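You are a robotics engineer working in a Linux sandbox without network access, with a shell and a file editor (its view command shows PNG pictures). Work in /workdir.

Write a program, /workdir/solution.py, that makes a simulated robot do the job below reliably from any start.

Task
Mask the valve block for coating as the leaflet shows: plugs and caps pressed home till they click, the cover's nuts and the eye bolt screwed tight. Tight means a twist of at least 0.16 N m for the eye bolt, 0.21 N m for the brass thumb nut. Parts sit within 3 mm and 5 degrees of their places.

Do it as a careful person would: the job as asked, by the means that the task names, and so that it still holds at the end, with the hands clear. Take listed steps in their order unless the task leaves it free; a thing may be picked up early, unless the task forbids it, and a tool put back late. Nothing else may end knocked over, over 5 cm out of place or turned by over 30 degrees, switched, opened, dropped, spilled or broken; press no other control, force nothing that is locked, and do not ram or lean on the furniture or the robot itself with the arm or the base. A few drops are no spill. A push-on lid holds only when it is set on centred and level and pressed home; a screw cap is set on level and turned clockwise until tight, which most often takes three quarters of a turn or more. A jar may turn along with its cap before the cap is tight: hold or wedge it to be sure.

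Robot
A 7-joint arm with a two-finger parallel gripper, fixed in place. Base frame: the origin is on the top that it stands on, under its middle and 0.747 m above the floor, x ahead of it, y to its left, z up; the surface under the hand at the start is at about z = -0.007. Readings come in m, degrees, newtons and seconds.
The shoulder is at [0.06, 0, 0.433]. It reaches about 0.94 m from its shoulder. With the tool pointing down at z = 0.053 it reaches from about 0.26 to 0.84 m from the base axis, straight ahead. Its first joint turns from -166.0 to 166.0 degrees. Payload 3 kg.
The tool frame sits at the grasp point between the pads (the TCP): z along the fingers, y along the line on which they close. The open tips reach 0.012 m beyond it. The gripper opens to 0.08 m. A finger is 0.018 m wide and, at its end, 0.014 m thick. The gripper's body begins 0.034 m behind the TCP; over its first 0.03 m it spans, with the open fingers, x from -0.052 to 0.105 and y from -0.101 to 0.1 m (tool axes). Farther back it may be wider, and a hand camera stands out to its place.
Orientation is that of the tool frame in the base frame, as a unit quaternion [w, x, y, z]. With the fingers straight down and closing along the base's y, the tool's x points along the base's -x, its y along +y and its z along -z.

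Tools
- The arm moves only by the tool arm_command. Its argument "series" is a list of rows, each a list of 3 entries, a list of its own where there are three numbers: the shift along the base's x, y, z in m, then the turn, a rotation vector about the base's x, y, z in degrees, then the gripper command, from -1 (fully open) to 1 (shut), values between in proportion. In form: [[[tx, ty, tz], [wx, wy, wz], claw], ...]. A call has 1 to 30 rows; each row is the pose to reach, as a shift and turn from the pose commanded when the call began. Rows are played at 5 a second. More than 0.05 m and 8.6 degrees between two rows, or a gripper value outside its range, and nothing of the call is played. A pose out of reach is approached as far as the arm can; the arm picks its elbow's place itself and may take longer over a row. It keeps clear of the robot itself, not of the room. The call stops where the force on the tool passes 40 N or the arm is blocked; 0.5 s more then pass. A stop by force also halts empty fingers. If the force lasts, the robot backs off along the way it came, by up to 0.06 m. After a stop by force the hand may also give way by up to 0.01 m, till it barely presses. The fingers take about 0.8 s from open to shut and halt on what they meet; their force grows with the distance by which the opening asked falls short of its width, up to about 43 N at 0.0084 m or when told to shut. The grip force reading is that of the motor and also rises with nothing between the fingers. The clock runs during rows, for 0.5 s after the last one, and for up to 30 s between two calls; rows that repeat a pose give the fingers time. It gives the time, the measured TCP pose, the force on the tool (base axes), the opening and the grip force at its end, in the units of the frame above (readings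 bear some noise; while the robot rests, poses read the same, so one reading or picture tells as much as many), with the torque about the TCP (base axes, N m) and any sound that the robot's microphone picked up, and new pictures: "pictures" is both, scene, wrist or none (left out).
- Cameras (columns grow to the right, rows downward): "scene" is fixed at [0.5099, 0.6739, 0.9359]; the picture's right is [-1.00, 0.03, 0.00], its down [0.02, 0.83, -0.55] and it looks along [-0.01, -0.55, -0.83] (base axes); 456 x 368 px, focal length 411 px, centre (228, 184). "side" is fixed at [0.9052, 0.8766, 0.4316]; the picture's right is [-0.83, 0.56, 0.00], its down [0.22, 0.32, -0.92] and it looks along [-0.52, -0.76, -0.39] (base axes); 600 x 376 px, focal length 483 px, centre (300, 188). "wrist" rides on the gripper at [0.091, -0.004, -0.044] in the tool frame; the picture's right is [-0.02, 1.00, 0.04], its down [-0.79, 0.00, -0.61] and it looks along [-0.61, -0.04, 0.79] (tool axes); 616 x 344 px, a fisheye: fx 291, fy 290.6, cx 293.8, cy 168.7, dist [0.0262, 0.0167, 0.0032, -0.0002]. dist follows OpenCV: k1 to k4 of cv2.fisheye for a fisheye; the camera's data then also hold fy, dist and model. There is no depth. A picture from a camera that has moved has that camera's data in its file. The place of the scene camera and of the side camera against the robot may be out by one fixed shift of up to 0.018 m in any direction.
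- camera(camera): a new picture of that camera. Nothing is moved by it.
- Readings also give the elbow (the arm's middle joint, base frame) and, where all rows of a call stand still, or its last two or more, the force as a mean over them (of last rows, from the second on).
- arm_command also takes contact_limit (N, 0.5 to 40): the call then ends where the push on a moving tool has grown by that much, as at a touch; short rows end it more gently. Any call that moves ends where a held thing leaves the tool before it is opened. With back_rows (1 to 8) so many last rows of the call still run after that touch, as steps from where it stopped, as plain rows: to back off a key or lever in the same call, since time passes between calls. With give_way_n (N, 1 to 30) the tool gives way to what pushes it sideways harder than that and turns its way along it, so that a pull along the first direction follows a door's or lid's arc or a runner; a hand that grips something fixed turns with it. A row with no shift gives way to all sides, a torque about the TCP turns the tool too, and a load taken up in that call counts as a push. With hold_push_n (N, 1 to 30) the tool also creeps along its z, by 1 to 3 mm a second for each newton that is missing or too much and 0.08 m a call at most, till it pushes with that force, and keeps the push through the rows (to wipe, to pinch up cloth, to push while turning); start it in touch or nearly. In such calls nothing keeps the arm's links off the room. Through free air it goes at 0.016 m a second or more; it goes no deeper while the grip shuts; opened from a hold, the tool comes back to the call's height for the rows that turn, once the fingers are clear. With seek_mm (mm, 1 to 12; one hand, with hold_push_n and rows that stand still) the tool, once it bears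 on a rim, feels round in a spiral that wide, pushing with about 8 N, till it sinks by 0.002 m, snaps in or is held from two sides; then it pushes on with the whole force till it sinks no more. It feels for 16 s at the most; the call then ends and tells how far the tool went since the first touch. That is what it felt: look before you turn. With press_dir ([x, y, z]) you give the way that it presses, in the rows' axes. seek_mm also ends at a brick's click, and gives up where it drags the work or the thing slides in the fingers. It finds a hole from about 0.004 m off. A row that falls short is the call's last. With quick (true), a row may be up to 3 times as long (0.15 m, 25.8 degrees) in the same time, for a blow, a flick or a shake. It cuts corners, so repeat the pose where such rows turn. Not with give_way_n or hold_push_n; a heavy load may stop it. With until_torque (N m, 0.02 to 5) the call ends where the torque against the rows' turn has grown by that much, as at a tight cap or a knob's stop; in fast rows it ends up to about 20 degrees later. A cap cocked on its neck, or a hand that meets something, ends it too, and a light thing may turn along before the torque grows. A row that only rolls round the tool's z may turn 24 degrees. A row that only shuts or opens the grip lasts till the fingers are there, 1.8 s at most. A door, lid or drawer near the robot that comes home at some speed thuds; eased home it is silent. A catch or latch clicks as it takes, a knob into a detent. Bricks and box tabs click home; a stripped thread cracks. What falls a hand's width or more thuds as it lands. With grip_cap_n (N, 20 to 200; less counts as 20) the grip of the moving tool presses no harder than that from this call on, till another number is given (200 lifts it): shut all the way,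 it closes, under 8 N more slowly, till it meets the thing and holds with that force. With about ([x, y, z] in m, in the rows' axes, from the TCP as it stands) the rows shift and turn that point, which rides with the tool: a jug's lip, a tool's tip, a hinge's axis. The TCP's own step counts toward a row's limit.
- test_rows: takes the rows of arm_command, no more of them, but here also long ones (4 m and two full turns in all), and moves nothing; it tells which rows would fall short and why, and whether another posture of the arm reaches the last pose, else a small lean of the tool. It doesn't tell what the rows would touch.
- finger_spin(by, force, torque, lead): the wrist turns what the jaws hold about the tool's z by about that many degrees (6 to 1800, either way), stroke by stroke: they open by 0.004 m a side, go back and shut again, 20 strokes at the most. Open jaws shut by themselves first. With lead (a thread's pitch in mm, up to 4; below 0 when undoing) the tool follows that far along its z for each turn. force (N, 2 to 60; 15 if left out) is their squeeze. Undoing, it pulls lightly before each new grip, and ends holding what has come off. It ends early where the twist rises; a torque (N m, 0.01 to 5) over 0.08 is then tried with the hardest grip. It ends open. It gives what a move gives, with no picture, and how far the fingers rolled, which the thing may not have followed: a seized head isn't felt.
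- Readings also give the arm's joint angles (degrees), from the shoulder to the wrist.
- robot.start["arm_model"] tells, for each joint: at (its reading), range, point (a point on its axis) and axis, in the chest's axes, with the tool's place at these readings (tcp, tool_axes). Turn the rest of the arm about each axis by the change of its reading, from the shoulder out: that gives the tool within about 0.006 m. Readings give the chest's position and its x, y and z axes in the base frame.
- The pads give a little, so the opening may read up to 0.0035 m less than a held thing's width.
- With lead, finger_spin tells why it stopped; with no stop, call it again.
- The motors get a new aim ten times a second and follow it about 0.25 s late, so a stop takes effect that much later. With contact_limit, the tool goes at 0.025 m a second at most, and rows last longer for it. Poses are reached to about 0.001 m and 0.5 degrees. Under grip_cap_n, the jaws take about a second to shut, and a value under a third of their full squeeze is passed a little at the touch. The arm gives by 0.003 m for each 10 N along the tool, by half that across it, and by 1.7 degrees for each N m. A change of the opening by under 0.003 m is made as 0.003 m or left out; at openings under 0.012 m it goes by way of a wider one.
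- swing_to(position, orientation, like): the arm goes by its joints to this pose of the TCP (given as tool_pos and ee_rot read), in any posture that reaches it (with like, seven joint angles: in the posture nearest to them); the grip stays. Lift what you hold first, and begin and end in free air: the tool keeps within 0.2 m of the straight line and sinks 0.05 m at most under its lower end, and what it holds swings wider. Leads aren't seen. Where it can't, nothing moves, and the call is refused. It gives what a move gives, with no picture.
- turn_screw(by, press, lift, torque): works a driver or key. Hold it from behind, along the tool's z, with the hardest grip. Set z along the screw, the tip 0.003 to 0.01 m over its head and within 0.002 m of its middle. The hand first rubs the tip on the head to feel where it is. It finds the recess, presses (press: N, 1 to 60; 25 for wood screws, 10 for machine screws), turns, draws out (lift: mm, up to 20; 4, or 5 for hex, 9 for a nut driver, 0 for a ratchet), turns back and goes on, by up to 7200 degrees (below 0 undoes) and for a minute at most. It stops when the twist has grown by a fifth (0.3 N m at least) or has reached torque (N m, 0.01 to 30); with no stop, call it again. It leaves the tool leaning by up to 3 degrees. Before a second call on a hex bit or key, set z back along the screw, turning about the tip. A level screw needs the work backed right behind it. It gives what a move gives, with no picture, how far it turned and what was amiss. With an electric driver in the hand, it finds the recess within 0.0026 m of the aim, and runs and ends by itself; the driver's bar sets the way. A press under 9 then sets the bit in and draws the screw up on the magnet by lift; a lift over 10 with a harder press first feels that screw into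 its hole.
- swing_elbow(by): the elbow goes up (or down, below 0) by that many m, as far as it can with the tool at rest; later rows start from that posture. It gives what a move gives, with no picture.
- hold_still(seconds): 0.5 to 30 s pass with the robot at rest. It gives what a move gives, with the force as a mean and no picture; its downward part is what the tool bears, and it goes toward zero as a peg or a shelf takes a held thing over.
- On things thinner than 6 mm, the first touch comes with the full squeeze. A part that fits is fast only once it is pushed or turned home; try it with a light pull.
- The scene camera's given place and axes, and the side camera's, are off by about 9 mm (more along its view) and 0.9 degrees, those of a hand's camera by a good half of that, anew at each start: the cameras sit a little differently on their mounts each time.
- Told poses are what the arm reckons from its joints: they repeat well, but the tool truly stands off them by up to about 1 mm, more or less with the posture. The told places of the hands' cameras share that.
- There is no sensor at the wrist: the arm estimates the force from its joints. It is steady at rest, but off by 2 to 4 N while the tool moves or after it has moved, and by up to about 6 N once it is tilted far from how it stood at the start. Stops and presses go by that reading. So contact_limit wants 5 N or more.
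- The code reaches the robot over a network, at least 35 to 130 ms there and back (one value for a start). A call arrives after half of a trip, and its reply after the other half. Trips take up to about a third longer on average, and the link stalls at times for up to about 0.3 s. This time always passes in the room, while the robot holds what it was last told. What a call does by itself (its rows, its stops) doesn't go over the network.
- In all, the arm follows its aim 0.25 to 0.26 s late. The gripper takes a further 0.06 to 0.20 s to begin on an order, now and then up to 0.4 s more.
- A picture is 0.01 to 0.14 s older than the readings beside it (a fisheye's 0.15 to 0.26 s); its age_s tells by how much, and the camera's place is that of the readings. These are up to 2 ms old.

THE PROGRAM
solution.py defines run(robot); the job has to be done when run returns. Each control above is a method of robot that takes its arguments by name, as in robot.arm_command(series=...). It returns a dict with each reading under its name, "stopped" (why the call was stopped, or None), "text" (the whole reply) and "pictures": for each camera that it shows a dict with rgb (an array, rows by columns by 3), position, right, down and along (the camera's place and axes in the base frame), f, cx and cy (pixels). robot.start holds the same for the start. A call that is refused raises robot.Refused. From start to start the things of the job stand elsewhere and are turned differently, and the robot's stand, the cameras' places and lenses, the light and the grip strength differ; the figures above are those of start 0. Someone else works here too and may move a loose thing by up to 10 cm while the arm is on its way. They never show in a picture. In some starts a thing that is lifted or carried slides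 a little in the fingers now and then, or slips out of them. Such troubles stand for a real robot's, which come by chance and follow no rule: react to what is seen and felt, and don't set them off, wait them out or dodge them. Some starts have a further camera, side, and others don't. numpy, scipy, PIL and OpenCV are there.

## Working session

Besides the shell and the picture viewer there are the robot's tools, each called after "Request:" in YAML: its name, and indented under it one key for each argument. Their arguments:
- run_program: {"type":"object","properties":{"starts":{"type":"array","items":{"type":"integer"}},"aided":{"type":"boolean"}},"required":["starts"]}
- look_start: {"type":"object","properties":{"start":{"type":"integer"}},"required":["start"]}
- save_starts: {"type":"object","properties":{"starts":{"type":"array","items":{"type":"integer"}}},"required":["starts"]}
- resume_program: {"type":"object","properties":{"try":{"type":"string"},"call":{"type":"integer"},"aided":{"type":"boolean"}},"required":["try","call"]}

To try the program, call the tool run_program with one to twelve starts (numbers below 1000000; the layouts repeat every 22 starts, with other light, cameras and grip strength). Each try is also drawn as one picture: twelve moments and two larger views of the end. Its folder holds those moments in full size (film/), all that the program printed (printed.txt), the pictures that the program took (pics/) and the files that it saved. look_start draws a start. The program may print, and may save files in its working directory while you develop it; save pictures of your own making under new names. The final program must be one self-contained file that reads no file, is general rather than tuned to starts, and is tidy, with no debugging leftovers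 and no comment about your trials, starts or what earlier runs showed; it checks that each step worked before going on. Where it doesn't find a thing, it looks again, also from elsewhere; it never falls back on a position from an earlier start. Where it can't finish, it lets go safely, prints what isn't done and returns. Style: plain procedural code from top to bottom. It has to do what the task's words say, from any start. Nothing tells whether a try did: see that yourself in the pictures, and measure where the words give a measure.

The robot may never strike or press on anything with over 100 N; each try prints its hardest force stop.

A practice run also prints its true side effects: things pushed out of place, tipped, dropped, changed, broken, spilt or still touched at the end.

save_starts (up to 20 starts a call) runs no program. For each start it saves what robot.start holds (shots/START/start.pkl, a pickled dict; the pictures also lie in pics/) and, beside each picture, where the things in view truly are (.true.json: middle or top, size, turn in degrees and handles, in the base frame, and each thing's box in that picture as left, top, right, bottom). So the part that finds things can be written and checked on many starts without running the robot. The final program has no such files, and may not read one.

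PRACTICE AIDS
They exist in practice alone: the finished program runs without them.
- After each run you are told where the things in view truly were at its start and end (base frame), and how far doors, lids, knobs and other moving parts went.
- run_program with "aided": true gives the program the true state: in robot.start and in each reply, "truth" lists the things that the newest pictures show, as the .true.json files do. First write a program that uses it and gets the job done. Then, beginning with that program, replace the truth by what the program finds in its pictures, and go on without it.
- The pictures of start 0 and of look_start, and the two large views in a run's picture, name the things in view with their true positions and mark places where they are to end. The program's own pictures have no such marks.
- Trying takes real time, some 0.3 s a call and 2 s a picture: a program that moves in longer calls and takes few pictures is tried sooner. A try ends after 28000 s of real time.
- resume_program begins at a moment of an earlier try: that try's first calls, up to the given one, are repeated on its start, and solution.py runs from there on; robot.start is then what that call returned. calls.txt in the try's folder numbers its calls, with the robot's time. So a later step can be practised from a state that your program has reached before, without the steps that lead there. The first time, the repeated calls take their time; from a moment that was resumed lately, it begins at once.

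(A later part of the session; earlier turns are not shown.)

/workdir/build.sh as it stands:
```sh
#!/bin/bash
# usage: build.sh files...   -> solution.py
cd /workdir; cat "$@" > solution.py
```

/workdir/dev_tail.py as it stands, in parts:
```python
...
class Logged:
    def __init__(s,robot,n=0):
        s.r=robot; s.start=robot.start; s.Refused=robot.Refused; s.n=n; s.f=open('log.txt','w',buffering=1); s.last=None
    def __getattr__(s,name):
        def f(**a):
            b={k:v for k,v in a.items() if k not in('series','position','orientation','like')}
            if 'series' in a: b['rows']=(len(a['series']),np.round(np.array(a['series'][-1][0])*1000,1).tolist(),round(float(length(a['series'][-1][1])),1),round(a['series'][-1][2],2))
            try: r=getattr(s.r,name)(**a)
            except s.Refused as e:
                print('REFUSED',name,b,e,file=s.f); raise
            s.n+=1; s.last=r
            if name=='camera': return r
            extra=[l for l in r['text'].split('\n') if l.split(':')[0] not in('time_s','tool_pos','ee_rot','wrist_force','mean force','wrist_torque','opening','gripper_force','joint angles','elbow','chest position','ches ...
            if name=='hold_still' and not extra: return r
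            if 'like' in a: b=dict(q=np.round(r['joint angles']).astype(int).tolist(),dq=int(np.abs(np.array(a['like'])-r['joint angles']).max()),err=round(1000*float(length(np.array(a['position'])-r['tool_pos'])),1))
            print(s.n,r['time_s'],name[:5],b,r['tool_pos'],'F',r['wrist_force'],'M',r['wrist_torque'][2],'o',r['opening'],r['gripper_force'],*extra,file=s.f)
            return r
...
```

Request:
run_program:
  starts: [101,102,103,107]
  aided: true

```text
start 101: the program crashed; ended at 56 s after 41 calls; force stops 0; side effects: none; picture: runs/039_start101/film.png
truly, at the start (base frame, m): flange cover middle [0.62, 0.447, 0.004], turned -50.0 degrees; red masking plug middle [0.068, 0.486, 0.01], turned 170.0 degrees; red masking plug middle [0.224, 0.498, 0.01], turned -166.0 degrees; blue masking plug middle [-0.01, 0.429, 0.006], turned 87.0 degrees; blue masking plug middle [-0.01, 0.255, 0.006], turned -111.0 degrees; blue masking plug middle [0.343, 0.466, 0.006], turned -164.0 degrees; green masking plug middle [0.12, 0.415, 0.005], turned -58.0 degrees; green masking plug middle [0.084, 0.385, 0.005], turned 171.0 degrees; yellow stud cap middle [0.749, 0.351, 0.005], turned 114.0 degrees; yellow stud cap middle [0.679, 0.267, 0.005], turned 35.0 degrees; yellow stud cap middle [0.273, 0.384, 0.005], turned -94.0 degrees; yellow stud cap middle [0.46, 0.405, 0.005], turned -149.0 degrees; brass thumb nut middle [0.041, 0.384, 0.006], turned -144.0 degrees; brass thumb nut middle [0.288, 0.434, 0.006], turned -60.0 degrees; eye bolt middle [0.189, 0.189, 0.005], turned 119.0 degrees; valve block middle [0.419, 0.257, 0.031], turned 180.0 degrees
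truly, at the end (base frame, m): flange cover middle [0.62, 0.447, 0.004], turned -50.0 degrees; red masking plug middle [0.068, 0.486, 0.01], turned 170.0 degrees; red masking plug middle [0.224, 0.498, 0.01], turned -166.0 degrees; blue masking plug middle [-0.01, 0.429, 0.006], turned 87.0 degrees; blue masking plug middle [-0.01, 0.255, 0.006], turned -111.0 degrees; blue masking plug middle [0.343, 0.466, 0.006], turned -164.0 degrees; green masking plug middle [0.12, 0.415, 0.005], turned -58.0 degrees; green masking plug middle [0.084, 0.385, 0.005], turned 171.0 degrees; yellow stud cap middle [0.749, 0.351, 0.005], turned 114.0 degrees; yellow stud cap middle [0.679, 0.267, 0.005], turned 35.0 degrees; yellow stud cap middle [0.273, 0.384, 0.005], turned -94.0 degrees; yellow stud cap middle [0.46, 0.405, 0.005], turned -149.0 degrees; brass thumb nut middle [0.041, 0.384, 0.006], turned -144.0 degrees; brass thumb nut middle [0.288, 0.434, 0.006], turned -60.0 degrees; eye bolt middle [0.189, 0.189, 0.005], turned 119.0 degrees; valve block middle [0.419, 0.257, 0.031], turned 180.0 degrees
Traceback (most recent call last):
  File "solution.py", line 1800, in run
    fit_next(job)
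    ~~~~~~~~^^^^^
  File "solution.py", line 1873, in fit_next
    checkpoint(job); say(job,'=====',job.seats[0].kind,job.robot.n,job.robot.last and job.robot.last['time_s'])
                                                                                      ~~~~~~~~~~~~~~^^^^^^^^^^
KeyError: 'time_s'

start 102: the program crashed; ended at 46 s after 39 calls; force stops 0; side effects: none; picture: runs/039_start102/film.png
truly, at the start (base frame, m): flange cover middle [0.343, -0.11, 0.006], turned 65.0 degrees; red masking plug middle [0.814, -0.065, 0.012], turned 58.0 degrees; red masking plug middle [0.766, -0.044, 0.012], turned 96.0 degrees; blue masking plug middle [0.354, 0.142, 0.008], turned -20.0 degrees; blue masking plug middle [0.805, 0.216, 0.008], turned 112.0 degrees; blue masking plug middle [0.889, 0.109, 0.008], turned 119.0 degrees; green masking plug middle [0.62, 0.086, 0.007], turned -42.0 degrees; green masking plug middle [0.481, 0.112, 0.007], turned -50.0 degrees; yellow stud cap middle [0.3, 0.175, 0.007], turned 171.0 degrees; yellow stud cap middle [0.429, 0.127, 0.007], turned 165.0 degrees; yellow stud cap middle [0.523, 0.012, 0.007], turned 127.0 degrees; yellow stud cap middle [0.884, 0.047, 0.007], turned -5.0 degrees; brass thumb nut middle [0.572, 0.013, 0.008], turned 161.0 degrees; brass thumb nut middle [0.387, 0.383, 0.008], turned -91.0 degrees; eye bolt middle [0.721, 0.257, 0.007], turned -99.0 degrees; valve block middle [0.494, 0.222, 0.036], turned -12.0 degrees
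truly, at the end (base frame, m): flange cover middle [0.343, -0.11, 0.006], turned 65.0 degrees; red masking plug middle [0.814, -0.065, 0.012], turned 58.0 degrees; red masking plug middle [0.766, -0.044, 0.012], turned 96.0 degrees; blue masking plug middle [0.354, 0.142, 0.008], turned -20.0 degrees; blue masking plug middle [0.805, 0.216, 0.008], turned 112.0 degrees; blue masking plug middle [0.889, 0.109, 0.008], turned 119.0 degrees; green masking plug middle [0.62, 0.086, 0.007], turned -42.0 degrees; green masking plug middle [0.481, 0.112, 0.007], turned -50.0 degrees; yellow stud cap middle [0.3, 0.175, 0.007], turned 171.0 degrees; yellow stud cap middle [0.429, 0.127, 0.007], turned 165.0 degrees; yellow stud cap middle [0.523, 0.012, 0.007], turned 127.0 degrees; yellow stud cap middle [0.884, 0.047, 0.007], turned -5.0 degrees; brass thumb nut middle [0.572, 0.013, 0.008], turned 161.0 degrees; brass thumb nut middle [0.387, 0.383, 0.008], turned -91.0 degrees; eye bolt middle [0.721, 0.257, 0.007], turned -99.0 degrees; valve block middle [0.494, 0.222, 0.036], turned -12.0 degrees
Traceback (most recent call last):
  File "solution.py", line 1800, in run
    fit_next(job)
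    ~~~~~~~~^^^^^
  File "solution.py", line 1873, in fit_next
    checkpoint(job); say(job,'=====',job.seats[0].kind,job.robot.n,job.robot.last and job.robot.last['time_s'])
                                                                                      ~~~~~~~~~~~~~~^^^^^^^^^^
KeyError: 'time_s'

start 103: the program crashed; ended at 48 s after 40 calls; force stops 0; side effects: none; picture: runs/039_start103/film.png
truly, at the start (base frame, m): flange cover middle [0.282, -0.144, -0.003], turned 56.0 degrees; red masking plug middle [0.587, -0.293, 0.004], turned 20.0 degrees; red masking plug middle [0.771, -0.294, 0.004], turned 158.0 degrees; blue masking plug middle [0.517, -0.206, 0.0], turned 156.0 degrees; blue masking plug middle [0.663, -0.079, 0.0], turned -4.0 degrees; blue masking plug middle [0.522, -0.335, 0.0], turned -120.0 degrees; green masking plug middle [0.38, -0.229, -0.001], turned -80.0 degrees; green masking plug middle [0.589, -0.376, -0.001], turned -69.0 degrees; yellow stud cap middle [0.717, -0.37, -0.001], turned -163.0 degrees; yellow stud cap middle [0.741, -0.057, -0.001], turned -19.0 degrees; yellow stud cap middle [0.418, -0.173, -0.001], turned 170.0 degrees; yellow stud cap middle [0.83, -0.09, -0.001], turned 15.0 degrees; brass thumb nut middle [0.3, 0.105, 0.0], turned -138.0 degrees; brass thumb nut middle [0.249, 0.142, 0.0], turned 93.0 degrees; eye bolt middle [0.657, -0.383, -0.001], turned 108.0 degrees; valve block middle [0.463, -0.08, 0.026], turned -14.0 degrees
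truly, at the end (base frame, m): flange cover middle [0.282, -0.144, -0.003], turned 56.0 degrees; red masking plug middle [0.587, -0.293, 0.004], turned 20.0 degrees; red masking plug middle [0.771, -0.294, 0.004], turned 158.0 degrees; blue masking plug middle [0.517, -0.206, 0.0], turned 156.0 degrees; blue masking plug middle [0.663, -0.079, 0.0], turned -4.0 degrees; blue masking plug middle [0.522, -0.335, 0.0], turned -120.0 degrees; green masking plug middle [0.38, -0.229, -0.001], turned -80.0 degrees; green masking plug middle [0.589, -0.376, -0.001], turned -69.0 degrees; yellow stud cap middle [0.717, -0.37, -0.001], turned -163.0 degrees; yellow stud cap middle [0.741, -0.057, -0.001], turned -19.0 degrees; yellow stud cap middle [0.418, -0.173, -0.001], turned 170.0 degrees; yellow stud cap middle [0.83, -0.09, -0.001], turned 15.0 degrees; brass thumb nut middle [0.3, 0.105, 0.0], turned -138.0 degrees; brass thumb nut middle [0.249, 0.142, 0.0], turned 93.0 degrees; eye bolt middle [0.657, -0.383, -0.001], turned 108.0 degrees; valve block middle [0.463, -0.08, 0.026], turned -14.0 degrees
Traceback (most recent call last):
  File "solution.py", line 1800, in run
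    fit_next(job)
    ~~~~~~~~^^^^^
  File "solution.py", line 1873, in fit_next
    checkpoint(job); say(job,'=====',job.seats[0].kind,job.robot.n,job.robot.last and job.robot.last['time_s'])
                                                                                      ~~~~~~~~~~~~~~^^^^^^^^^^
KeyError: 'time_s'

start 107: the program crashed; ended at 43 s after 39 calls; force stops 0; side effects: none; picture: runs/039_start107/film.png
truly, at the start (base frame, m): flange cover middle [0.102, 0.51, 0.006], turned -71.0 degrees; red masking plug middle [0.389, -0.131, 0.013], turned -92.0 degrees; red masking plug middle [0.607, -0.074, 0.013], turned 113.0 degrees; blue masking plug middle [0.633, -0.273, 0.009], turned 17.0 degrees; blue masking plug middle [0.336, -0.159, 0.009], turned -17.0 degrees; blue masking plug middle [0.562, -0.26, 0.009], turned -144.0 degrees; green masking plug middle [0.697, -0.201, 0.007], turned 39.0 degrees; green masking plug middle [0.452, -0.128, 0.007], turned 60.0 degrees; yellow stud cap middle [0.243, -0.007, 0.007], turned 74.0 degrees; yellow stud cap middle [0.283, 0.221, 0.007], turned 72.0 degrees; yellow stud cap middle [0.39, 0.306, 0.007], turned 174.0 degrees; yellow stud cap middle [0.656, -0.322, 0.007], turned -89.0 degrees; brass thumb nut middle [0.523, -0.387, 0.009], turned -15.0 degrees; brass thumb nut middle [0.434, -0.265, 0.009], turned 72.0 degrees; eye bolt middle [0.392, -0.24, 0.007], turned 121.0 degrees; leaflet middle [0.656, 0.18, 0.142], turned -46.0 degrees
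truly, at the end (base frame, m): flange cover middle [0.102, 0.51, 0.006], turned -71.0 degrees; red masking plug middle [0.389, -0.131, 0.013], turned -92.0 degrees; red masking plug middle [0.607, -0.074, 0.013], turned 113.0 degrees; blue masking plug middle [0.633, -0.273, 0.009], turned 17.0 degrees; blue masking plug middle [0.336, -0.159, 0.009], turned -17.0 degrees; blue masking plug middle [0.562, -0.26, 0.009], turned -144.0 degrees; green masking plug middle [0.697, -0.201, 0.007], turned 39.0 degrees; green masking plug middle [0.452, -0.128, 0.007], turned 60.0 degrees; yellow stud cap middle [0.243, -0.007, 0.007], turned 74.0 degrees; yellow stud cap middle [0.283, 0.221, 0.007], turned 72.0 degrees; yellow stud cap middle [0.39, 0.306, 0.007], turned 174.0 degrees; yellow stud cap middle [0.656, -0.322, 0.007], turned -89.0 degrees; brass thumb nut middle [0.523, -0.387, 0.009], turned -15.0 degrees; brass thumb nut middle [0.434, -0.265, 0.009], turned 72.0 degrees; eye bolt middle [0.392, -0.24, 0.007], turned 121.0 degrees; valve block middle [0.417, 0.086, 0.036], turned -32.0 degrees
Traceback (most recent call last):
  File "solution.py", line 1800, in run
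    fit_next(job)
    ~~~~~~~~^^^^^
  File "solution.py", line 1873, in fit_next
    checkpoint(job); say(job,'=====',job.seats[0].kind,job.robot.n,job.robot.last and job.robot.last['time_s'])
                                                                                      ~~~~~~~~~~~~~~^^^^^^^^^^
KeyError: 'time_s'
```

```bash
cd /workdir && sed -i "s/,job.robot.last and job.robot.last\['time_s'\])/,job.robot.t,time.strftime('%H:%M'))/; s/s.last=None$/s.last=None; s.t=0/; s/s.n+=1; s.last=r$/s.n+=1; s.last=r; s.t=r.get('time_s',s.t)/" dev_tail.py && ./build.sh src/*.py dev_tail.py; python3 -m pyflakes solution.py 2>&1 | head
```

```text
python3.13: No module named pyflakes
```

Request:
run_program:
  starts: [101,102,103]
  aided: true

```text
start 101: the program ran to its end; ended at 1327 s after 872 calls; force stops 2, the hardest at 48 N; side effects: none; picture: runs/040_start101/film.png
truly, at the start (base frame, m): flange cover middle [0.62, 0.447, 0.004], turned -50.0 degrees; red masking plug middle [0.068, 0.486, 0.01], turned 170.0 degrees; red masking plug middle [0.224, 0.498, 0.01], turned -166.0 degrees; blue masking plug middle [-0.01, 0.429, 0.006], turned 87.0 degrees; blue masking plug middle [-0.01, 0.255, 0.006], turned -111.0 degrees; blue masking plug middle [0.343, 0.466, 0.006], turned -164.0 degrees; green masking plug middle [0.12, 0.415, 0.005], turned -58.0 degrees; green masking plug middle [0.084, 0.385, 0.005], turned 171.0 degrees; yellow stud cap middle [0.749, 0.351, 0.005], turned 114.0 degrees; yellow stud cap middle [0.679, 0.267, 0.005], turned 35.0 degrees; yellow stud cap middle [0.273, 0.384, 0.005], turned -94.0 degrees; yellow stud cap middle [0.46, 0.405, 0.005], turned -149.0 degrees; brass thumb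 nut middle [0.041, 0.384, 0.006], turned -144.0 degrees; brass thumb nut middle [0.288, 0.434, 0.006], turned -60.0 degrees; eye bolt middle [0.189, 0.189, 0.005], turned 119.0 degrees; valve block middle [0.419, 0.257, 0.031], turned 180.0 degrees
truly, at the end (base frame, m): flange cover middle [0.62, 0.447, 0.004], turned -50.0 degrees; red masking plug middle [0.309, 0.258, 0.04], turned 71.0 degrees; red masking plug middle [0.373, 0.258, 0.04], turned 60.0 degrees; blue masking plug middle [0.341, 0.295, 0.04], turned 30.0 degrees; blue masking plug middle [0.373, 0.22, 0.04], turned 101.0 degrees; blue masking plug middle [0.405, 0.258, 0.04], turned 71.0 degrees; green masking plug middle [0.341, 0.258, 0.04], turned -178.0 degrees; green masking plug middle [0.373, 0.295, 0.04], turned 41.0 degrees; yellow stud cap middle [0.487, 0.388, 0.005], turned 41.0 degrees; yellow stud cap middle [0.208, 0.448, 0.005], turned -132.0 degrees; yellow stud cap middle [0.095, 0.448, 0.005], turned -48.0 degrees; yellow stud cap middle [0.385, 0.386, 0.005], turned -161.0 degrees; brass thumb nut middle [0.041, 0.384, 0.006], turned -144.0 degrees; brass thumb nut middle [0.288, 0.434, 0.006], turned -60.0 degrees; eye bolt middle [0.189, 0.189, 0.005], turned 119.0 degrees; valve block middle [0.419, 0.258, 0.031], turned 180.0 degrees
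Trying again, since the cap does not go onto its stud.
Trying again, since the cap does not go onto its stud.
Trying again, since the cap does not go onto its stud.
Trying again, since the cap does not go onto its stud.
Trying again, since the cap does not go onto its stud.
Trying again, since the cap does not go onto its stud.
Trying again, since the cap does not go onto its stud.
Trying again, since the cap does not go onto its stud.
Trying again, since the cap does not go onto its stud.
Trying again, since the cap does not go onto its stud.
Stopped, since no try with a cap has worked. Not fitted: cap, cap, cap, cap, cover, nut, nut, eye bolt.

start 102: the program ran to its end; ended at 997 s after 704 calls; force stops 1, the hardest at 40 N; side effects: none; picture: runs/040_start102/film.png
truly, at the start (base frame, m): flange cover middle [0.343, -0.11, 0.006], turned 65.0 degrees; red masking plug middle [0.814, -0.065, 0.012], turned 58.0 degrees; red masking plug middle [0.766, -0.044, 0.012], turned 96.0 degrees; blue masking plug middle [0.354, 0.142, 0.008], turned -20.0 degrees; blue masking plug middle [0.805, 0.216, 0.008], turned 112.0 degrees; blue masking plug middle [0.889, 0.109, 0.008], turned 119.0 degrees; green masking plug middle [0.62, 0.086, 0.007], turned -42.0 degrees; green masking plug middle [0.481, 0.112, 0.007], turned -50.0 degrees; yellow stud cap middle [0.3, 0.175, 0.007], turned 171.0 degrees; yellow stud cap middle [0.429, 0.127, 0.007], turned 165.0 degrees; yellow stud cap middle [0.523, 0.012, 0.007], turned 127.0 degrees; yellow stud cap middle [0.884, 0.047, 0.007], turned -5.0 degrees; brass thumb nut middle [0.572, 0.013, 0.008], turned 161.0 degrees; brass thumb nut middle [0.387, 0.383, 0.008], turned -91.0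 degrees; eye bolt middle [0.721, 0.257, 0.007], turned -99.0 degrees; valve block middle [0.494, 0.222, 0.036], turned -12.0 degrees
truly, at the end (base frame, m): flange cover middle [0.343, -0.11, 0.006], turned 65.0 degrees; red masking plug middle [0.543, 0.211, 0.046], turned 71.0 degrees; red masking plug middle [0.612, 0.196, 0.046], turned -24.0 degrees; blue masking plug middle [0.568, 0.163, 0.046], turned -124.0 degrees; blue masking plug middle [0.508, 0.219, 0.046], turned 108.0 degrees; blue masking plug middle [0.552, 0.252, 0.046], turned 18.0 degrees; green masking plug middle [0.534, 0.171, 0.046], turned -104.0 degrees; green masking plug middle [0.577, 0.204, 0.046], turned -104.0 degrees; yellow stud cap middle [0.603, 0.153, 0.054], turned -43.0 degrees; yellow stud cap middle [0.499, 0.176, 0.054], turned -113.0 degrees; yellow stud cap middle [0.518, 0.262, 0.054], turned -4.0 degrees; yellow stud cap middle [0.621, 0.239, 0.054], turned -43.0 degrees; brass thumb nut middle [0.572, 0.013, 0.008], turned 161.0 degrees; brass thumb nut middle [0.387, 0.383, 0.008], turned -91.0 degrees; eye bolt middle [0.721, 0.257, 0.007], turned -99.0 degrees; valve block middle [0.494, 0.222, 0.036], turned -12.0 degrees
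Trying again, since the hand cannot get at the cover.
Trying again, since the hand cannot get at the cover.
Trying again, since the hand cannot get at the cover.
Trying again, since the hand cannot get at the cover.
Trying again, since the hand cannot get at the cover.
Trying again, since the hand cannot get at the cover.
Trying again, since the hand cannot get at the cover.
Trying again, since the hand cannot get at the cover.
Trying again, since the hand cannot get at the cover.
Trying again, since the hand cannot get at the cover.
Stopped, since no try with a cover has worked. Not fitted: cover, nut, nut, eye bolt.

start 103: the program ran to its end; ended at 1500 s after 1092 calls; force stops 1, the hardest at 48 N; side effects: none; picture: runs/040_start103/film.png
truly, at the start (base frame, m): flange cover middle [0.282, -0.144, -0.003], turned 56.0 degrees; red masking plug middle [0.587, -0.293, 0.004], turned 20.0 degrees; red masking plug middle [0.771, -0.294, 0.004], turned 158.0 degrees; blue masking plug middle [0.517, -0.206, 0.0], turned 156.0 degrees; blue masking plug middle [0.663, -0.079, 0.0], turned -4.0 degrees; blue masking plug middle [0.522, -0.335, 0.0], turned -120.0 degrees; green masking plug middle [0.38, -0.229, -0.001], turned -80.0 degrees; green masking plug middle [0.589, -0.376, -0.001], turned -69.0 degrees; yellow stud cap middle [0.717, -0.37, -0.001], turned -163.0 degrees; yellow stud cap middle [0.741, -0.057, -0.001], turned -19.0 degrees; yellow stud cap middle [0.418, -0.173, -0.001], turned 170.0 degrees; yellow stud cap middle [0.83, -0.09, -0.001], turned 15.0 degrees; brass thumb nut middle [0.3, 0.105, 0.0], turned -138.0 degrees; brass thumb nut middle [0.249, 0.142, 0.0], turned 93.0 degrees; eye bolt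 middle [0.657, -0.383, -0.001], turned 108.0 degrees; valve block middle [0.463, -0.08, 0.026], turned -14.0 degrees
truly, at the end (base frame, m): flange cover middle [0.329, -0.154, -0.002], turned 46.0 degrees; red masking plug middle [0.509, -0.092, 0.036], turned -123.0 degrees; red masking plug middle [0.574, -0.108, 0.036], turned -6.0 degrees; blue masking plug middle [0.518, -0.053, 0.036], turned -45.0 degrees; blue masking plug middle [0.532, -0.138, 0.036], turned -92.0 degrees; blue masking plug middle [0.476, -0.084, 0.036], turned -112.0 degrees; green masking plug middle [0.499, -0.13, 0.036], turned -89.0 degrees; green masking plug middle [0.542, -0.1, 0.036], turned -15.0 degrees; yellow stud cap middle [0.584, -0.067, 0.044], turned -85.0 degrees; yellow stud cap middle [0.486, -0.043, 0.044], turned 98.0 degrees; yellow stud cap middle [0.564, -0.148, 0.044], turned -95.0 degrees; yellow stud cap middle [0.466, -0.124, 0.044], turned -82.0 degrees; brass thumb nut middle [0.3, 0.105, 0.0], turned -138.0 degrees; brass thumb nut middle [0.249, 0.142, 0.0], turned 93.0 degrees; eye bolt middle [0.657, -0.383, -0.001], turned 108.0 degrees; valve block middle [0.463, -0.08, 0.026], turned -14.0 degrees
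Trying again, since the cap does not go onto its stud.
Trying again, since no cap is to be made out where one was seen.
Trying again, since the cap does not go onto its stud.
Trying again, since a swing ended short: the held thing left the tool; the commanded pose is now the measured one.
Trying again, since the hand cannot get at the cover.
Trying again, since the hand cannot get at the cover.
Trying again, since the hand cannot get at the cover.
Trying again, since the hand cannot get at the cover.
Trying again, since the hand cannot get at the cover.
Stopped, since no cover is to be found that can be fitted. Not fitted: cover, nut, nut, eye bolt.
```

```bash
cd /workdir; for s in 101 102 103; do echo == $s; grep "cap_slide\|=====\|TROUBLE" runs/040_start$s/log.txt | cut -c5-130 | awk '/=====/{printf "%s ",$2":"$3"/"int($4); next}{print}'; grep "passed 40\|blocked\|force on" runs/040_start$s/log.txt | cut -c1-260; done
```

```text
== 101
red:42/56 red:78/118 blue:110/174 blue:159/248 blue:211/332 green:265/420 green:318/503 cap:373/594  cap_slide -1.0 err [-0.5 -0.3 -1.1] 0 0.0137 1.9 call 437
 cap_slide 7.0 err [-0.1  0.3 -1.3] 0 0.0148 4.6 call 440
 TROUBLE in set_in the cap does not go onto its stud
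 cap_slide -0.5 err [-0.2  0.1 -1.2] 2 0.0139 1.8 call 497
 cap_slide 6.5 err [-0.1  0.3 -0.9] 2 0.0148 4.3 call 500
 TROUBLE in set_in the cap does not go onto its stud
 cap_slide -0.5 err [-0.2  0.5 -2.1] 0 0.0148 4.7 call 566
 cap_slide 3.0 err [-0.3  0.6 -1.7] 0 0.0148 4.5 call 569
 TROUBLE in set_in the cap does not go onto its stud
 cap_slide 0.0 err [ 0.   0.  -0.8] 0 0.014 2.1 call 641
 cap_slide 8.0 err [-0.3  0.5 -0.6] 2 0.0148 3.7 call 644
 TROUBLE in set_in the cap does not go onto its stud
 cap_slide 0.0 err [-0.1  0.5 -0.7] 0 0.0148 3.0 call 682
 cap_slide 6.5 err [-0.1  0.6 -1.3] 0 0.0148 3.3 call 685
 TROUBLE in set_in the cap does not go onto its stud
 cap_slide 0.5 err [ 0.2  0.5 -0.9] 0 0.0146 1.8 call 715
 cap_slide -5.5 err [-0.4  0.1 -0.6] 2 0.0148 3.4 call 718
 TROUBLE in set_in the cap does not go onto its stud
 cap_slide -0.5 err [-0.5 -0.  -0.8] 2 0.014 26.1 call 755
 cap_slide 6.5 err [-0.5  0.4 -1.5] 1 0.014 26.5 call 758
 TROUBLE in set_in the cap does not go onto its stud
 cap_slide -0.5 err [-0.6  0.2 -2.1] 2 0.0139 1.4 call 796
 cap_slide 3.0 err [-0.4  0.2 -1.5] 1 0.0148 4.9 call 799
 TROUBLE in set_in the cap does not go onto its stud
 cap_slide -1.0 err [-0.2  0.1 -1.2] 0 0.0148 3.0 call 828
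 cap_slide 6.5 err [-0.3  0.1 -1. ] 1 0.0148 2.4 call 831
 TROUBLE in set_in the cap does not go onto its stud
 cap_slide -0.5 err [-0.5  0.4 -1.4] 0 0.0148 2.1 call 861
 cap_slide -6.0 err [-0.4  0.1 -0.7] 0 0.0148 3.3 call 864
 TROUBLE in set_in the cap does not go onto its stud
64 97.4 arm_c {'contact_limit': 8, 'rows': (9, [0.0, 0.0, -16.8], 0.0, 1.0)} [0.3755, 0.2612, 0.0637] F [1.2, -2.2, 1.0] M -0.3 o 0.0104 17.2 stopped in row 8: the force on the tool changed by as much as was asked; the commanded pose now lies on the row's line
75 114.2 arm_c {'contact_limit': 16, 'rows': (10, [0.0, 0.0, -20.0], 0.0, 1.0)} [0.3737, 0.2586, 0.07] F [-0.6, -0.2, -0.3] M 0.05 o 0.0 19.7 stopped in row 8: the force on the tool changed by as much as was asked; the commanded pose now lies on the row's line
77 117.3 arm_c {'contact_limit': 25, 'rows': (10, [0.0, 0.0, -20.0], 0.0, 1.0)} [0.3728, 0.2584, 0.0689] F [0.2, -0.6, -0.8] M -0.09 o 0.0 18.9 heard: snap stopped in row 8: the force on the tool changed by as much as was asked; the commanded pose now lies on 
109 173.0 arm_c {'contact_limit': 16, 'rows': (11, [0.0, 0.0, -20.0], 0.0, 1.0)} [0.3088, 0.2585, 0.0687] F [-0.2, -0.6, 1.0] M -0.02 o 0.0 0.0 heard: snap stops so far: 1, the hardest at 48 N stopped in row 8: the force on the tool passed its limit at 48 N (t
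149 232.0 arm_c {'contact_limit': 8, 'rows': (9, [0.0, 0.0, -16.8], 0.0, 1.0)} [0.4104, 0.2671, 0.0638] F [-0.4, 0.0, 2.3] M 0.03 o 0.0103 17.4 stops so far: 1, the hardest at 48 N stopped in row 8: the force on the tool changed by as much as was asked; the co
151 236.7 arm_c {'contact_limit': 8, 'rows': (2, [0.0, 0.0, 2.3], 0.0, 1.0)} [0.4102, 0.2666, 0.055] F [0.3, -0.1, 1.2] M -0.11 o 0.0103 16.8 stops so far: 1, the hardest at 48 N stopped in row 2: the force on the tool changed by as much as was asked; the comm
210 331.0 arm_c {'contact_limit': 16, 'rows': (10, [0.0, 0.0, -20.0], 0.0, 1.0)} [0.3731, 0.2206, 0.0694] F [0.3, -0.6, -0.4] M -0.11 o 0.0 20.7 heard: snap stops so far: 1, the hardest at 48 N stopped in row 7: the force on the tool changed by as much as was 
253 402.2 arm_c {'contact_limit': 8, 'rows': (9, [0.0, 0.0, -16.8], 0.0, 1.0)} [0.3489, 0.3025, 0.0638] F [0.3, -1.9, 1.8] M -0.14 o 0.0103 17.8 stops so far: 1, the hardest at 48 N stopped in row 9: the force on the tool changed by as much as was asked; the c
264 418.5 arm_c {'contact_limit': 16, 'rows': (11, [0.0, 0.0, -20.0], 0.0, 1.0)} [0.3412, 0.2966, 0.069] F [0.6, -1.1, -0.3] M 0.03 o 0.0 20.8 heard: snap stops so far: 1, the hardest at 48 N stopped in row 8: the force on the tool changed by as much as was as
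317 501.7 arm_c {'contact_limit': 16, 'rows': (11, [0.0, 0.0, -20.0], 0.0, 1.0)} [0.3413, 0.2577, 0.0686] F [-0.2, -1.1, 2.8] M 0.0 o 0.0002 0.7 heard: snap stops so far: 2, the hardest at 48 N stopped in row 8: the force on the tool passed its limit at 43 N (
370 590.0 arm_c {'contact_limit': 16, 'rows': (10, [0.0, 0.0, -20.0], 0.0, 1.0)} [0.3736, 0.2965, 0.0702] F [0.6, -0.7, 0.7] M -0.09 o 0.0 20.5 stops so far: 2, the hardest at 48 N stopped in row 8: the force on the tool changed by as much as was asked; the co
372 593.3 arm_c {'contact_limit': 25, 'rows': (10, [0.0, 0.0, -20.0], 0.0, 1.0)} [0.373, 0.2957, 0.0689] F [-0.1, -0.8, 2.8] M -0.07 o 0.0 20.4 heard: snap stops so far: 2, the hardest at 48 N stopped in row 9: the force on the tool changed by as much as was a
== 102
red:39/43 red:87/119 blue:136/194 blue:191/285 blue:239/359 green:293/446 green:343/520 cap:392/591  cap_slide -0.5 err [0.7 0.6 0.1] 2 0.0156 0.9 call 438
 cap_slide -1.0 err [ 1.5  0.2 -0.2] 2 0.0162 3.3 call 441
cap:454/672  cap_slide 0.0 err [-0.1 -0.4  0.2] 2 0.0156 1.2 call 501
 cap_slide 0.5 err [ 0.7 -0.6 -0. ] 1 0.0162 3.9 call 504
cap:517/755  cap_slide -1.0 err [ 0.6  0.2 -0.7] 2 0.0161 4.4 call 570
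 cap_slide -1.0 err [ 1.2  0.2 -0.9] 1 0.0161 4.3 call 573
cap:584/848  cap_slide 0.0 err [ 0.3 -0.1 -0. ] 2 0.016 5.5 call 644
 cap_slide 0.0 err [ 0.8 -1.  -0.1] 1 0.016 5.6 call 647
cover:662/960  TROUBLE in shift_part the hand cannot get at the cover
 TROUBLE in shift_part the hand cannot get at the cover
 TROUBLE in shift_part the hand cannot get at the cover
 TROUBLE in shift_part the hand cannot get at the cover
 TROUBLE in shift_part the hand cannot get at the cover
 TROUBLE in shift_part the hand cannot get at the cover
 TROUBLE in shift_part the hand cannot get at the cover
 TROUBLE in shift_part the hand cannot get at the cover
 TROUBLE in shift_part the hand cannot get at the cover
 TROUBLE in shift_part the hand cannot get at the cover
86 117.6 arm_c {'contact_limit': 16, 'rows': (10, [0.0, 0.0, -20.0], 0.0, 1.0)} [0.6125, 0.1964, 0.0763] F [-0.2, -0.1, 1.0] M -0.07 o 0.0 29.8 heard: snap stopped in row 9: the force on the tool changed by as much as was asked; the commanded pose now lies on 
135 192.9 arm_c {'contact_limit': 16, 'rows': (10, [0.0, 0.0, -20.0], 0.0, 1.0)} [0.5436, 0.2117, 0.0763] F [0.7, -0.4, 0.6] M 0.02 o 0.0 29.7 heard: snap stopped in row 9: the force on the tool changed by as much as was asked; the commanded pose now lies on t
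188 280.9 arm_c {'contact_limit': 16, 'rows': (10, [0.0, 0.0, -20.0], 0.0, 1.0)} [0.5686, 0.1638, 0.0773] F [-0.4, -0.5, 0.7] M 0.19 o 0.0 29.5 stopped in row 8: the force on the tool changed by as much as was asked; the commanded pose now lies on the row's li
190 284.2 arm_c {'contact_limit': 25, 'rows': (10, [0.0, 0.0, -20.0], 0.0, 1.0)} [0.5686, 0.1638, 0.0759] F [0.8, 1.6, 1.3] M 0.01 o 0.0 29.2 heard: snap stopped in row 10: the force on the tool changed by as much as was asked; the commanded pose now lies on t
238 358.6 arm_c {'contact_limit': 16, 'rows': (10, [0.0, 0.0, -20.0], 0.0, 1.0)} [0.5082, 0.2193, 0.0761] F [0.2, 0.9, 1.1] M 0.03 o 0.0 29.2 heard: snap stopped in row 8: the force on the tool changed by as much as was asked; the commanded pose now lies on th
292 445.3 arm_c {'contact_limit': 16, 'rows': (10, [0.0, 0.0, -20.0], 0.0, 1.0)} [0.5519, 0.2521, 0.076] F [-1.0, -0.2, 2.3] M 0.16 o 0.0 29.5 heard: snap stopped in row 8: the force on the tool changed by as much as was asked; the commanded pose now lies on t
342 519.3 arm_c {'contact_limit': 16, 'rows': (10, [0.0, 0.0, -20.0], 0.0, 1.0)} [0.5782, 0.2043, 0.076] F [-1.0, 1.1, 0.8] M 0.06 o 0.0 29.3 heard: snap stopped in row 9: the force on the tool changed by as much as was asked; the commanded pose now lies on th
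391 590.1 arm_c {'contact_limit': 16, 'rows': (10, [0.0, 0.0, -20.0], 0.0, 1.0)} [0.534, 0.1713, 0.076] F [-1.0, 0.8, 1.2] M 0.12 o 0.0 0.1 heard: snap stops so far: 1, the hardest at 40 N stopped in row 8: the force on the tool passed its limit at 40 N (the r
451 667.6 arm_c {'contact_limit': 16, 'rows': (11, [0.0, 0.0, -20.0], 0.0, 1.0)} [0.4994, 0.1767, 0.0814] F [-0.3, 0.4, 2.7] M 0.11 o 0.0 28.3 stops so far: 1, the hardest at 40 N stopped in row 8: the force on the tool changed by as much as was asked; the com
453 670.8 arm_c {'contact_limit': 25, 'rows': (11, [0.0, 0.0, -20.0], 0.0, 1.0)} [0.4983, 0.1767, 0.0802] F [-0.6, 0.5, 1.2] M -0.05 o 0.0 28.3 heard: snap stops so far: 1, the hardest at 40 N stopped in row 9: the force on the tool changed by as much as was a
514 750.5 arm_c {'contact_limit': 16, 'rows': (10, [0.0, 0.0, -20.0], 0.0, 1.0)} [0.5176, 0.262, 0.0814] F [-0.6, -0.1, 0.5] M 0.02 o 0.0 29.1 stops so far: 1, the hardest at 40 N stopped in row 7: the force on the tool changed by as much as was asked; the com
516 753.6 arm_c {'contact_limit': 25, 'rows': (10, [0.0, 0.0, -20.0], 0.0, 1.0)} [0.5176, 0.2618, 0.0805] F [-0.5, 0.6, 0.5] M 0.26 o 0.0 28.3 heard: snap stops so far: 1, the hardest at 40 N stopped in row 9: the force on the tool changed by as much as was as
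583 846.6 arm_c {'contact_limit': 16, 'rows': (11, [0.0, 0.0, -20.0], 0.0, 1.0)} [0.6031, 0.1536, 0.0807] F [0.0, -0.3, -0.2] M -0.08 o 0.0 28.5 heard: snap stops so far: 1, the hardest at 40 N stopped in row 9: the force on the tool changed by as much as was 
657 952.6 arm_c {'contact_limit': 16, 'rows': (10, [0.0, 0.0, -20.0], 0.0, 1.0)} [0.621, 0.2397, 0.0814] F [-1.5, 0.9, 2.7] M 0.05 o 0.0 29.1 stops so far: 1, the hardest at 40 N stopped in row 7: the force on the tool changed by as much as was asked; the comm
659 955.8 arm_c {'contact_limit': 25, 'rows': (10, [0.0, 0.0, -20.0], 0.0, 1.0)} [0.6214, 0.2387, 0.0815] F [0.4, 0.4, 0.2] M 0.16 o 0.0 30.0 stops so far: 1, the hardest at 40 N stopped in row 9: the force on the tool changed by as much as was asked; the comm
661 959.2 arm_c {'contact_limit': 33, 'rows': (10, [0.0, 0.0, -20.0], 0.0, 1.0)} [0.6215, 0.2395, 0.0801] F [0.1, 0.6, 1.3] M 0.05 o 0.0 29.1 heard: snap stops so far: 1, the hardest at 40 N stopped in row 10: the force on the tool changed by as much as was as
== 103
red:39/45 red:94/131 blue:146/211 blue:203/298 blue:237/353 green:290/431 green:323/483 cap:375/563  cap_slide -2.0 err [-0.7 -0.5 -2.1] 3 0.0154 2.1 call 429
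 cap_slide 3.0 err [-2.  -0.1  3.9] 2 0.0147 0.8 call 432
 TROUBLE in set_in the cap does not go onto its stud
 TROUBLE in inspect no cap is to be made out where one was seen
 cap_slide -0.5 err [ 1.  -0.1 -0.4] 4 0.0144 1.9 call 554
 cap_slide 3.0 err [0.8 0.4 3.2] 1 0.0154 4.3 call 557
 TROUBLE in set_in the cap does not go onto its stud
 cap_slide -1.5 err [-0.1  0.1 -1. ] 2 0.0147 1.3 call 627
 cap_slide -1.5 err [ 0.2 -0.3 -0.3] 2 0.0154 4.3 call 630
cap:643/948  cap_slide -0.5 err [ 1.  -0.9 -0.9] 2 0.0154 4.2 call 694
 cap_slide -1.0 err [ 1.3 -0.5 -0.5] 2 0.0154 4.3 call 697
cap:710/1040  cap_slide -1.5 err [-0.7 -0.2 -0.2] 0 0.0154 3.1 call 745
 cap_slide -1.5 err [ 0.6  0.5 -0.7] 0 0.0154 2.8 call 748
cap:761/1111  cap_slide -2.0 err [-0.4  0.1 -0.8] 0 0.0154 3.3 call 793
 cap_slide -1.5 err [-0.6 -0.2 -0.2] 1 0.0154 2.8 call 796
cover:809/1176  TROUBLE in lay_down a swing ended short: the held thing left the tool; the commanded pose is now the measured one
 TROUBLE in inspect no cover is to be made out where one was seen
 TROUBLE in inspect no cover is to be made out where one was seen
 TROUBLE in inspect no cover is to be made out where one was seen
 TROUBLE in shift_part the hand cannot get at the cover
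 TROUBLE in shift_part the hand cannot get at the cover
 TROUBLE in inspect no cover is to be made out where one was seen
 TROUBLE in shift_part the hand cannot get at the cover
 TROUBLE in inspect no cover is to be made out where one was seen
 TROUBLE in shift_part the hand cannot get at the cover
 TROUBLE in inspect no cover is to be made out where one was seen
 TROUBLE in shift_part the hand cannot get at the cover
 TROUBLE in inspect no cover is to be made out where one was seen
 TROUBLE in inspect no cover is to be made out where one was seen
 TROUBLE in inspect no cover is to be made out where one was seen
 TROUBLE in inspect no cover is to be made out where one was seen
 TROUBLE in inspect no cover is to be made out where one was seen
 TROUBLE in find_part no cover is to be found that can be fitted
91 127.1 arm_c {'contact_limit': 16, 'rows': (10, [0.0, 0.0, -20.0], 0.0, 1.0)} [0.5096, -0.0931, 0.0663] F [-1.9, -2.1, -0.5] M -0.04 o 0.0 25.2 stopped in row 8: the force on the tool changed by as much as was asked; the commanded pose now lies on the row's 
93 130.3 arm_c {'contact_limit': 25, 'rows': (10, [0.0, 0.0, -20.0], 0.0, 1.0)} [0.5088, -0.0922, 0.065] F [-0.9, -2.2, 0.4] M -0.03 o 0.0 25.3 heard: snap stopped in row 10: the force on the tool changed by as much as was asked; the commanded pose now lies on
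145 210.1 arm_c {'contact_limit': 16, 'rows': (11, [0.0, 0.0, -20.0], 0.0, 1.0)} [0.5745, -0.1086, 0.0653] F [0.3, -1.2, -0.3] M -0.14 o 0.0 24.8 heard: snap stopped in row 9: the force on the tool changed by as much as was asked; the commanded pose now lies o
202 297.4 arm_c {'contact_limit': 16, 'rows': (11, [0.0, 0.0, -20.0], 0.0, 1.0)} [0.5192, -0.0543, 0.0656] F [0.7, -1.0, 0.4] M 0.03 o 0.0 25.6 heard: snap stopped in row 8: the force on the tool changed by as much as was asked; the commanded pose now lies on 
225 332.4 arm_c {'contact_limit': 8, 'rows': (9, [0.0, 0.0, -17.1], 0.0, 1.0)} [0.476, -0.0944, 0.0594] F [-2.4, 1.2, 6.4] M -0.26 o 0.0109 18.8 stopped in row 8: the force on the tool changed by as much as was asked; the commanded pose now lies on the row's l
236 352.2 arm_c {'contact_limit': 16, 'rows': (10, [0.0, 0.0, -20.0], 0.0, 1.0)} [0.4764, -0.0846, 0.0651] F [-1.1, -0.7, 1.5] M -0.09 o 0.0032 0.0 heard: snap stops so far: 1, the hardest at 48 N stopped in row 8: the force on the tool passed its limit at 48 
256 380.3 arm_c {'contact_limit': 7, 'rows': (11, [0.0, 0.0, -40.0], 0.0, 1.0)} [0.4891, -0.2607, 0.0063] F [-0.9, -2.3, 0.6] M -0.06 o 0.0106 17.5 stops so far: 1, the hardest at 48 N stopped in row 11: the force on the tool changed by as much as was asked; t
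289 430.3 arm_c {'contact_limit': 16, 'rows': (11, [0.0, 0.0, -20.0], 0.0, 1.0)} [0.5323, -0.1388, 0.0653] F [-1.4, -0.2, -0.1] M -0.12 o 0.0 25.5 heard: snap stops so far: 1, the hardest at 48 N stopped in row 9: the force on the tool changed by as much as wa
322 482.6 arm_c {'contact_limit': 16, 'rows': (11, [0.0, 0.0, -20.0], 0.0, 1.0)} [0.5, -0.1314, 0.065] F [-1.3, -1.6, 0.8] M -0.17 o 0.0 25.8 heard: snap stops so far: 1, the hardest at 48 N stopped in row 9: the force on the tool changed by as much as was ask
363 545.6 arm_c {'contact_limit': 8, 'rows': (9, [0.0, 0.0, -17.1], 0.0, 1.0)} [0.5517, -0.101, 0.0595] F [-4.9, -1.8, 0.7] M -0.21 o 0.0109 18.1 stops so far: 1, the hardest at 48 N stopped in row 8: the force on the tool changed by as much as was asked; the 
374 562.0 arm_c {'contact_limit': 16, 'rows': (10, [0.0, 0.0, -20.0], 0.0, 1.0)} [0.5421, -0.1007, 0.065] F [-1.4, -1.1, 2.6] M -0.13 o 0.0 25.9 heard: snap stops so far: 1, the hardest at 48 N stopped in row 7: the force on the tool changed by as much as was 
640 943.4 arm_c {'contact_limit': 16, 'rows': (11, [0.0, 0.0, -20.0], 0.0, 1.0)} [0.4661, -0.1244, 0.0699] F [-1.0, -0.7, 6.1] M -0.01 o 0.0 23.4 stops so far: 1, the hardest at 48 N stopped in row 7: the force on the tool changed by as much as was asked; the 
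642 946.6 arm_c {'contact_limit': 25, 'rows': (11, [0.0, 0.0, -20.0], 0.0, 1.0)} [0.466, -0.1252, 0.0689] F [0.1, -1.1, 4.1] M 0.0 o 0.0 23.7 heard: snap stops so far: 1, the hardest at 48 N stopped in row 9: the force on the tool changed by as much as was ask
707 1036.3 arm_c {'contact_limit': 16, 'rows': (10, [0.0, 0.0, -20.0], 0.0, 1.0)} [0.4857, -0.0444, 0.0703] F [0.5, -2.4, 0.3] M -0.15 o 0.0 24.2 stops so far: 1, the hardest at 48 N stopped in row 7: the force on the tool changed by as much as was asked; the 
709 1039.3 arm_c {'contact_limit': 25, 'rows': (10, [0.0, 0.0, -20.0], 0.0, 1.0)} [0.4867, -0.0444, 0.0689] F [0.8, -0.4, 1.2] M -0.17 o 0.0 23.8 heard: snap stops so far: 1, the hardest at 48 N stopped in row 8: the force on the tool changed by as much as was
758 1106.3 arm_c {'contact_limit': 16, 'rows': (11, [0.0, 0.0, -20.0], 0.0, 1.0)} [0.584, -0.0676, 0.07] F [0.4, -0.4, 2.4] M -0.12 o 0.0 22.7 stops so far: 1, the hardest at 48 N stopped in row 8: the force on the tool changed by as much as was asked; the com
760 1109.7 arm_c {'contact_limit': 25, 'rows': (11, [0.0, 0.0, -20.0], 0.0, 1.0)} [0.5841, -0.0689, 0.0689] F [-0.6, -0.9, 5.2] M -0.05 o 0.0 23.6 heard: snap stops so far: 1, the hardest at 48 N stopped in row 10: the force on the tool changed by as much as w
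806 1171.5 arm_c {'contact_limit': 16, 'rows': (11, [0.0, 0.0, -20.0], 0.0, 1.0)} [0.5644, -0.1488, 0.07] F [-1.6, -1.2, 1.4] M -0.13 o 0.0 23.7 stops so far: 1, the hardest at 48 N stopped in row 8: the force on the tool changed by as much as was asked; the c
808 1174.7 arm_c {'contact_limit': 25, 'rows': (11, [0.0, 0.0, -20.0], 0.0, 1.0)} [0.5642, -0.1485, 0.0692] F [-0.5, -0.3, -0.9] M -0.17 o 0.0 22.8 heard: snap stops so far: 1, the hardest at 48 N stopped in row 10: the force on the tool changed by as much as 
```

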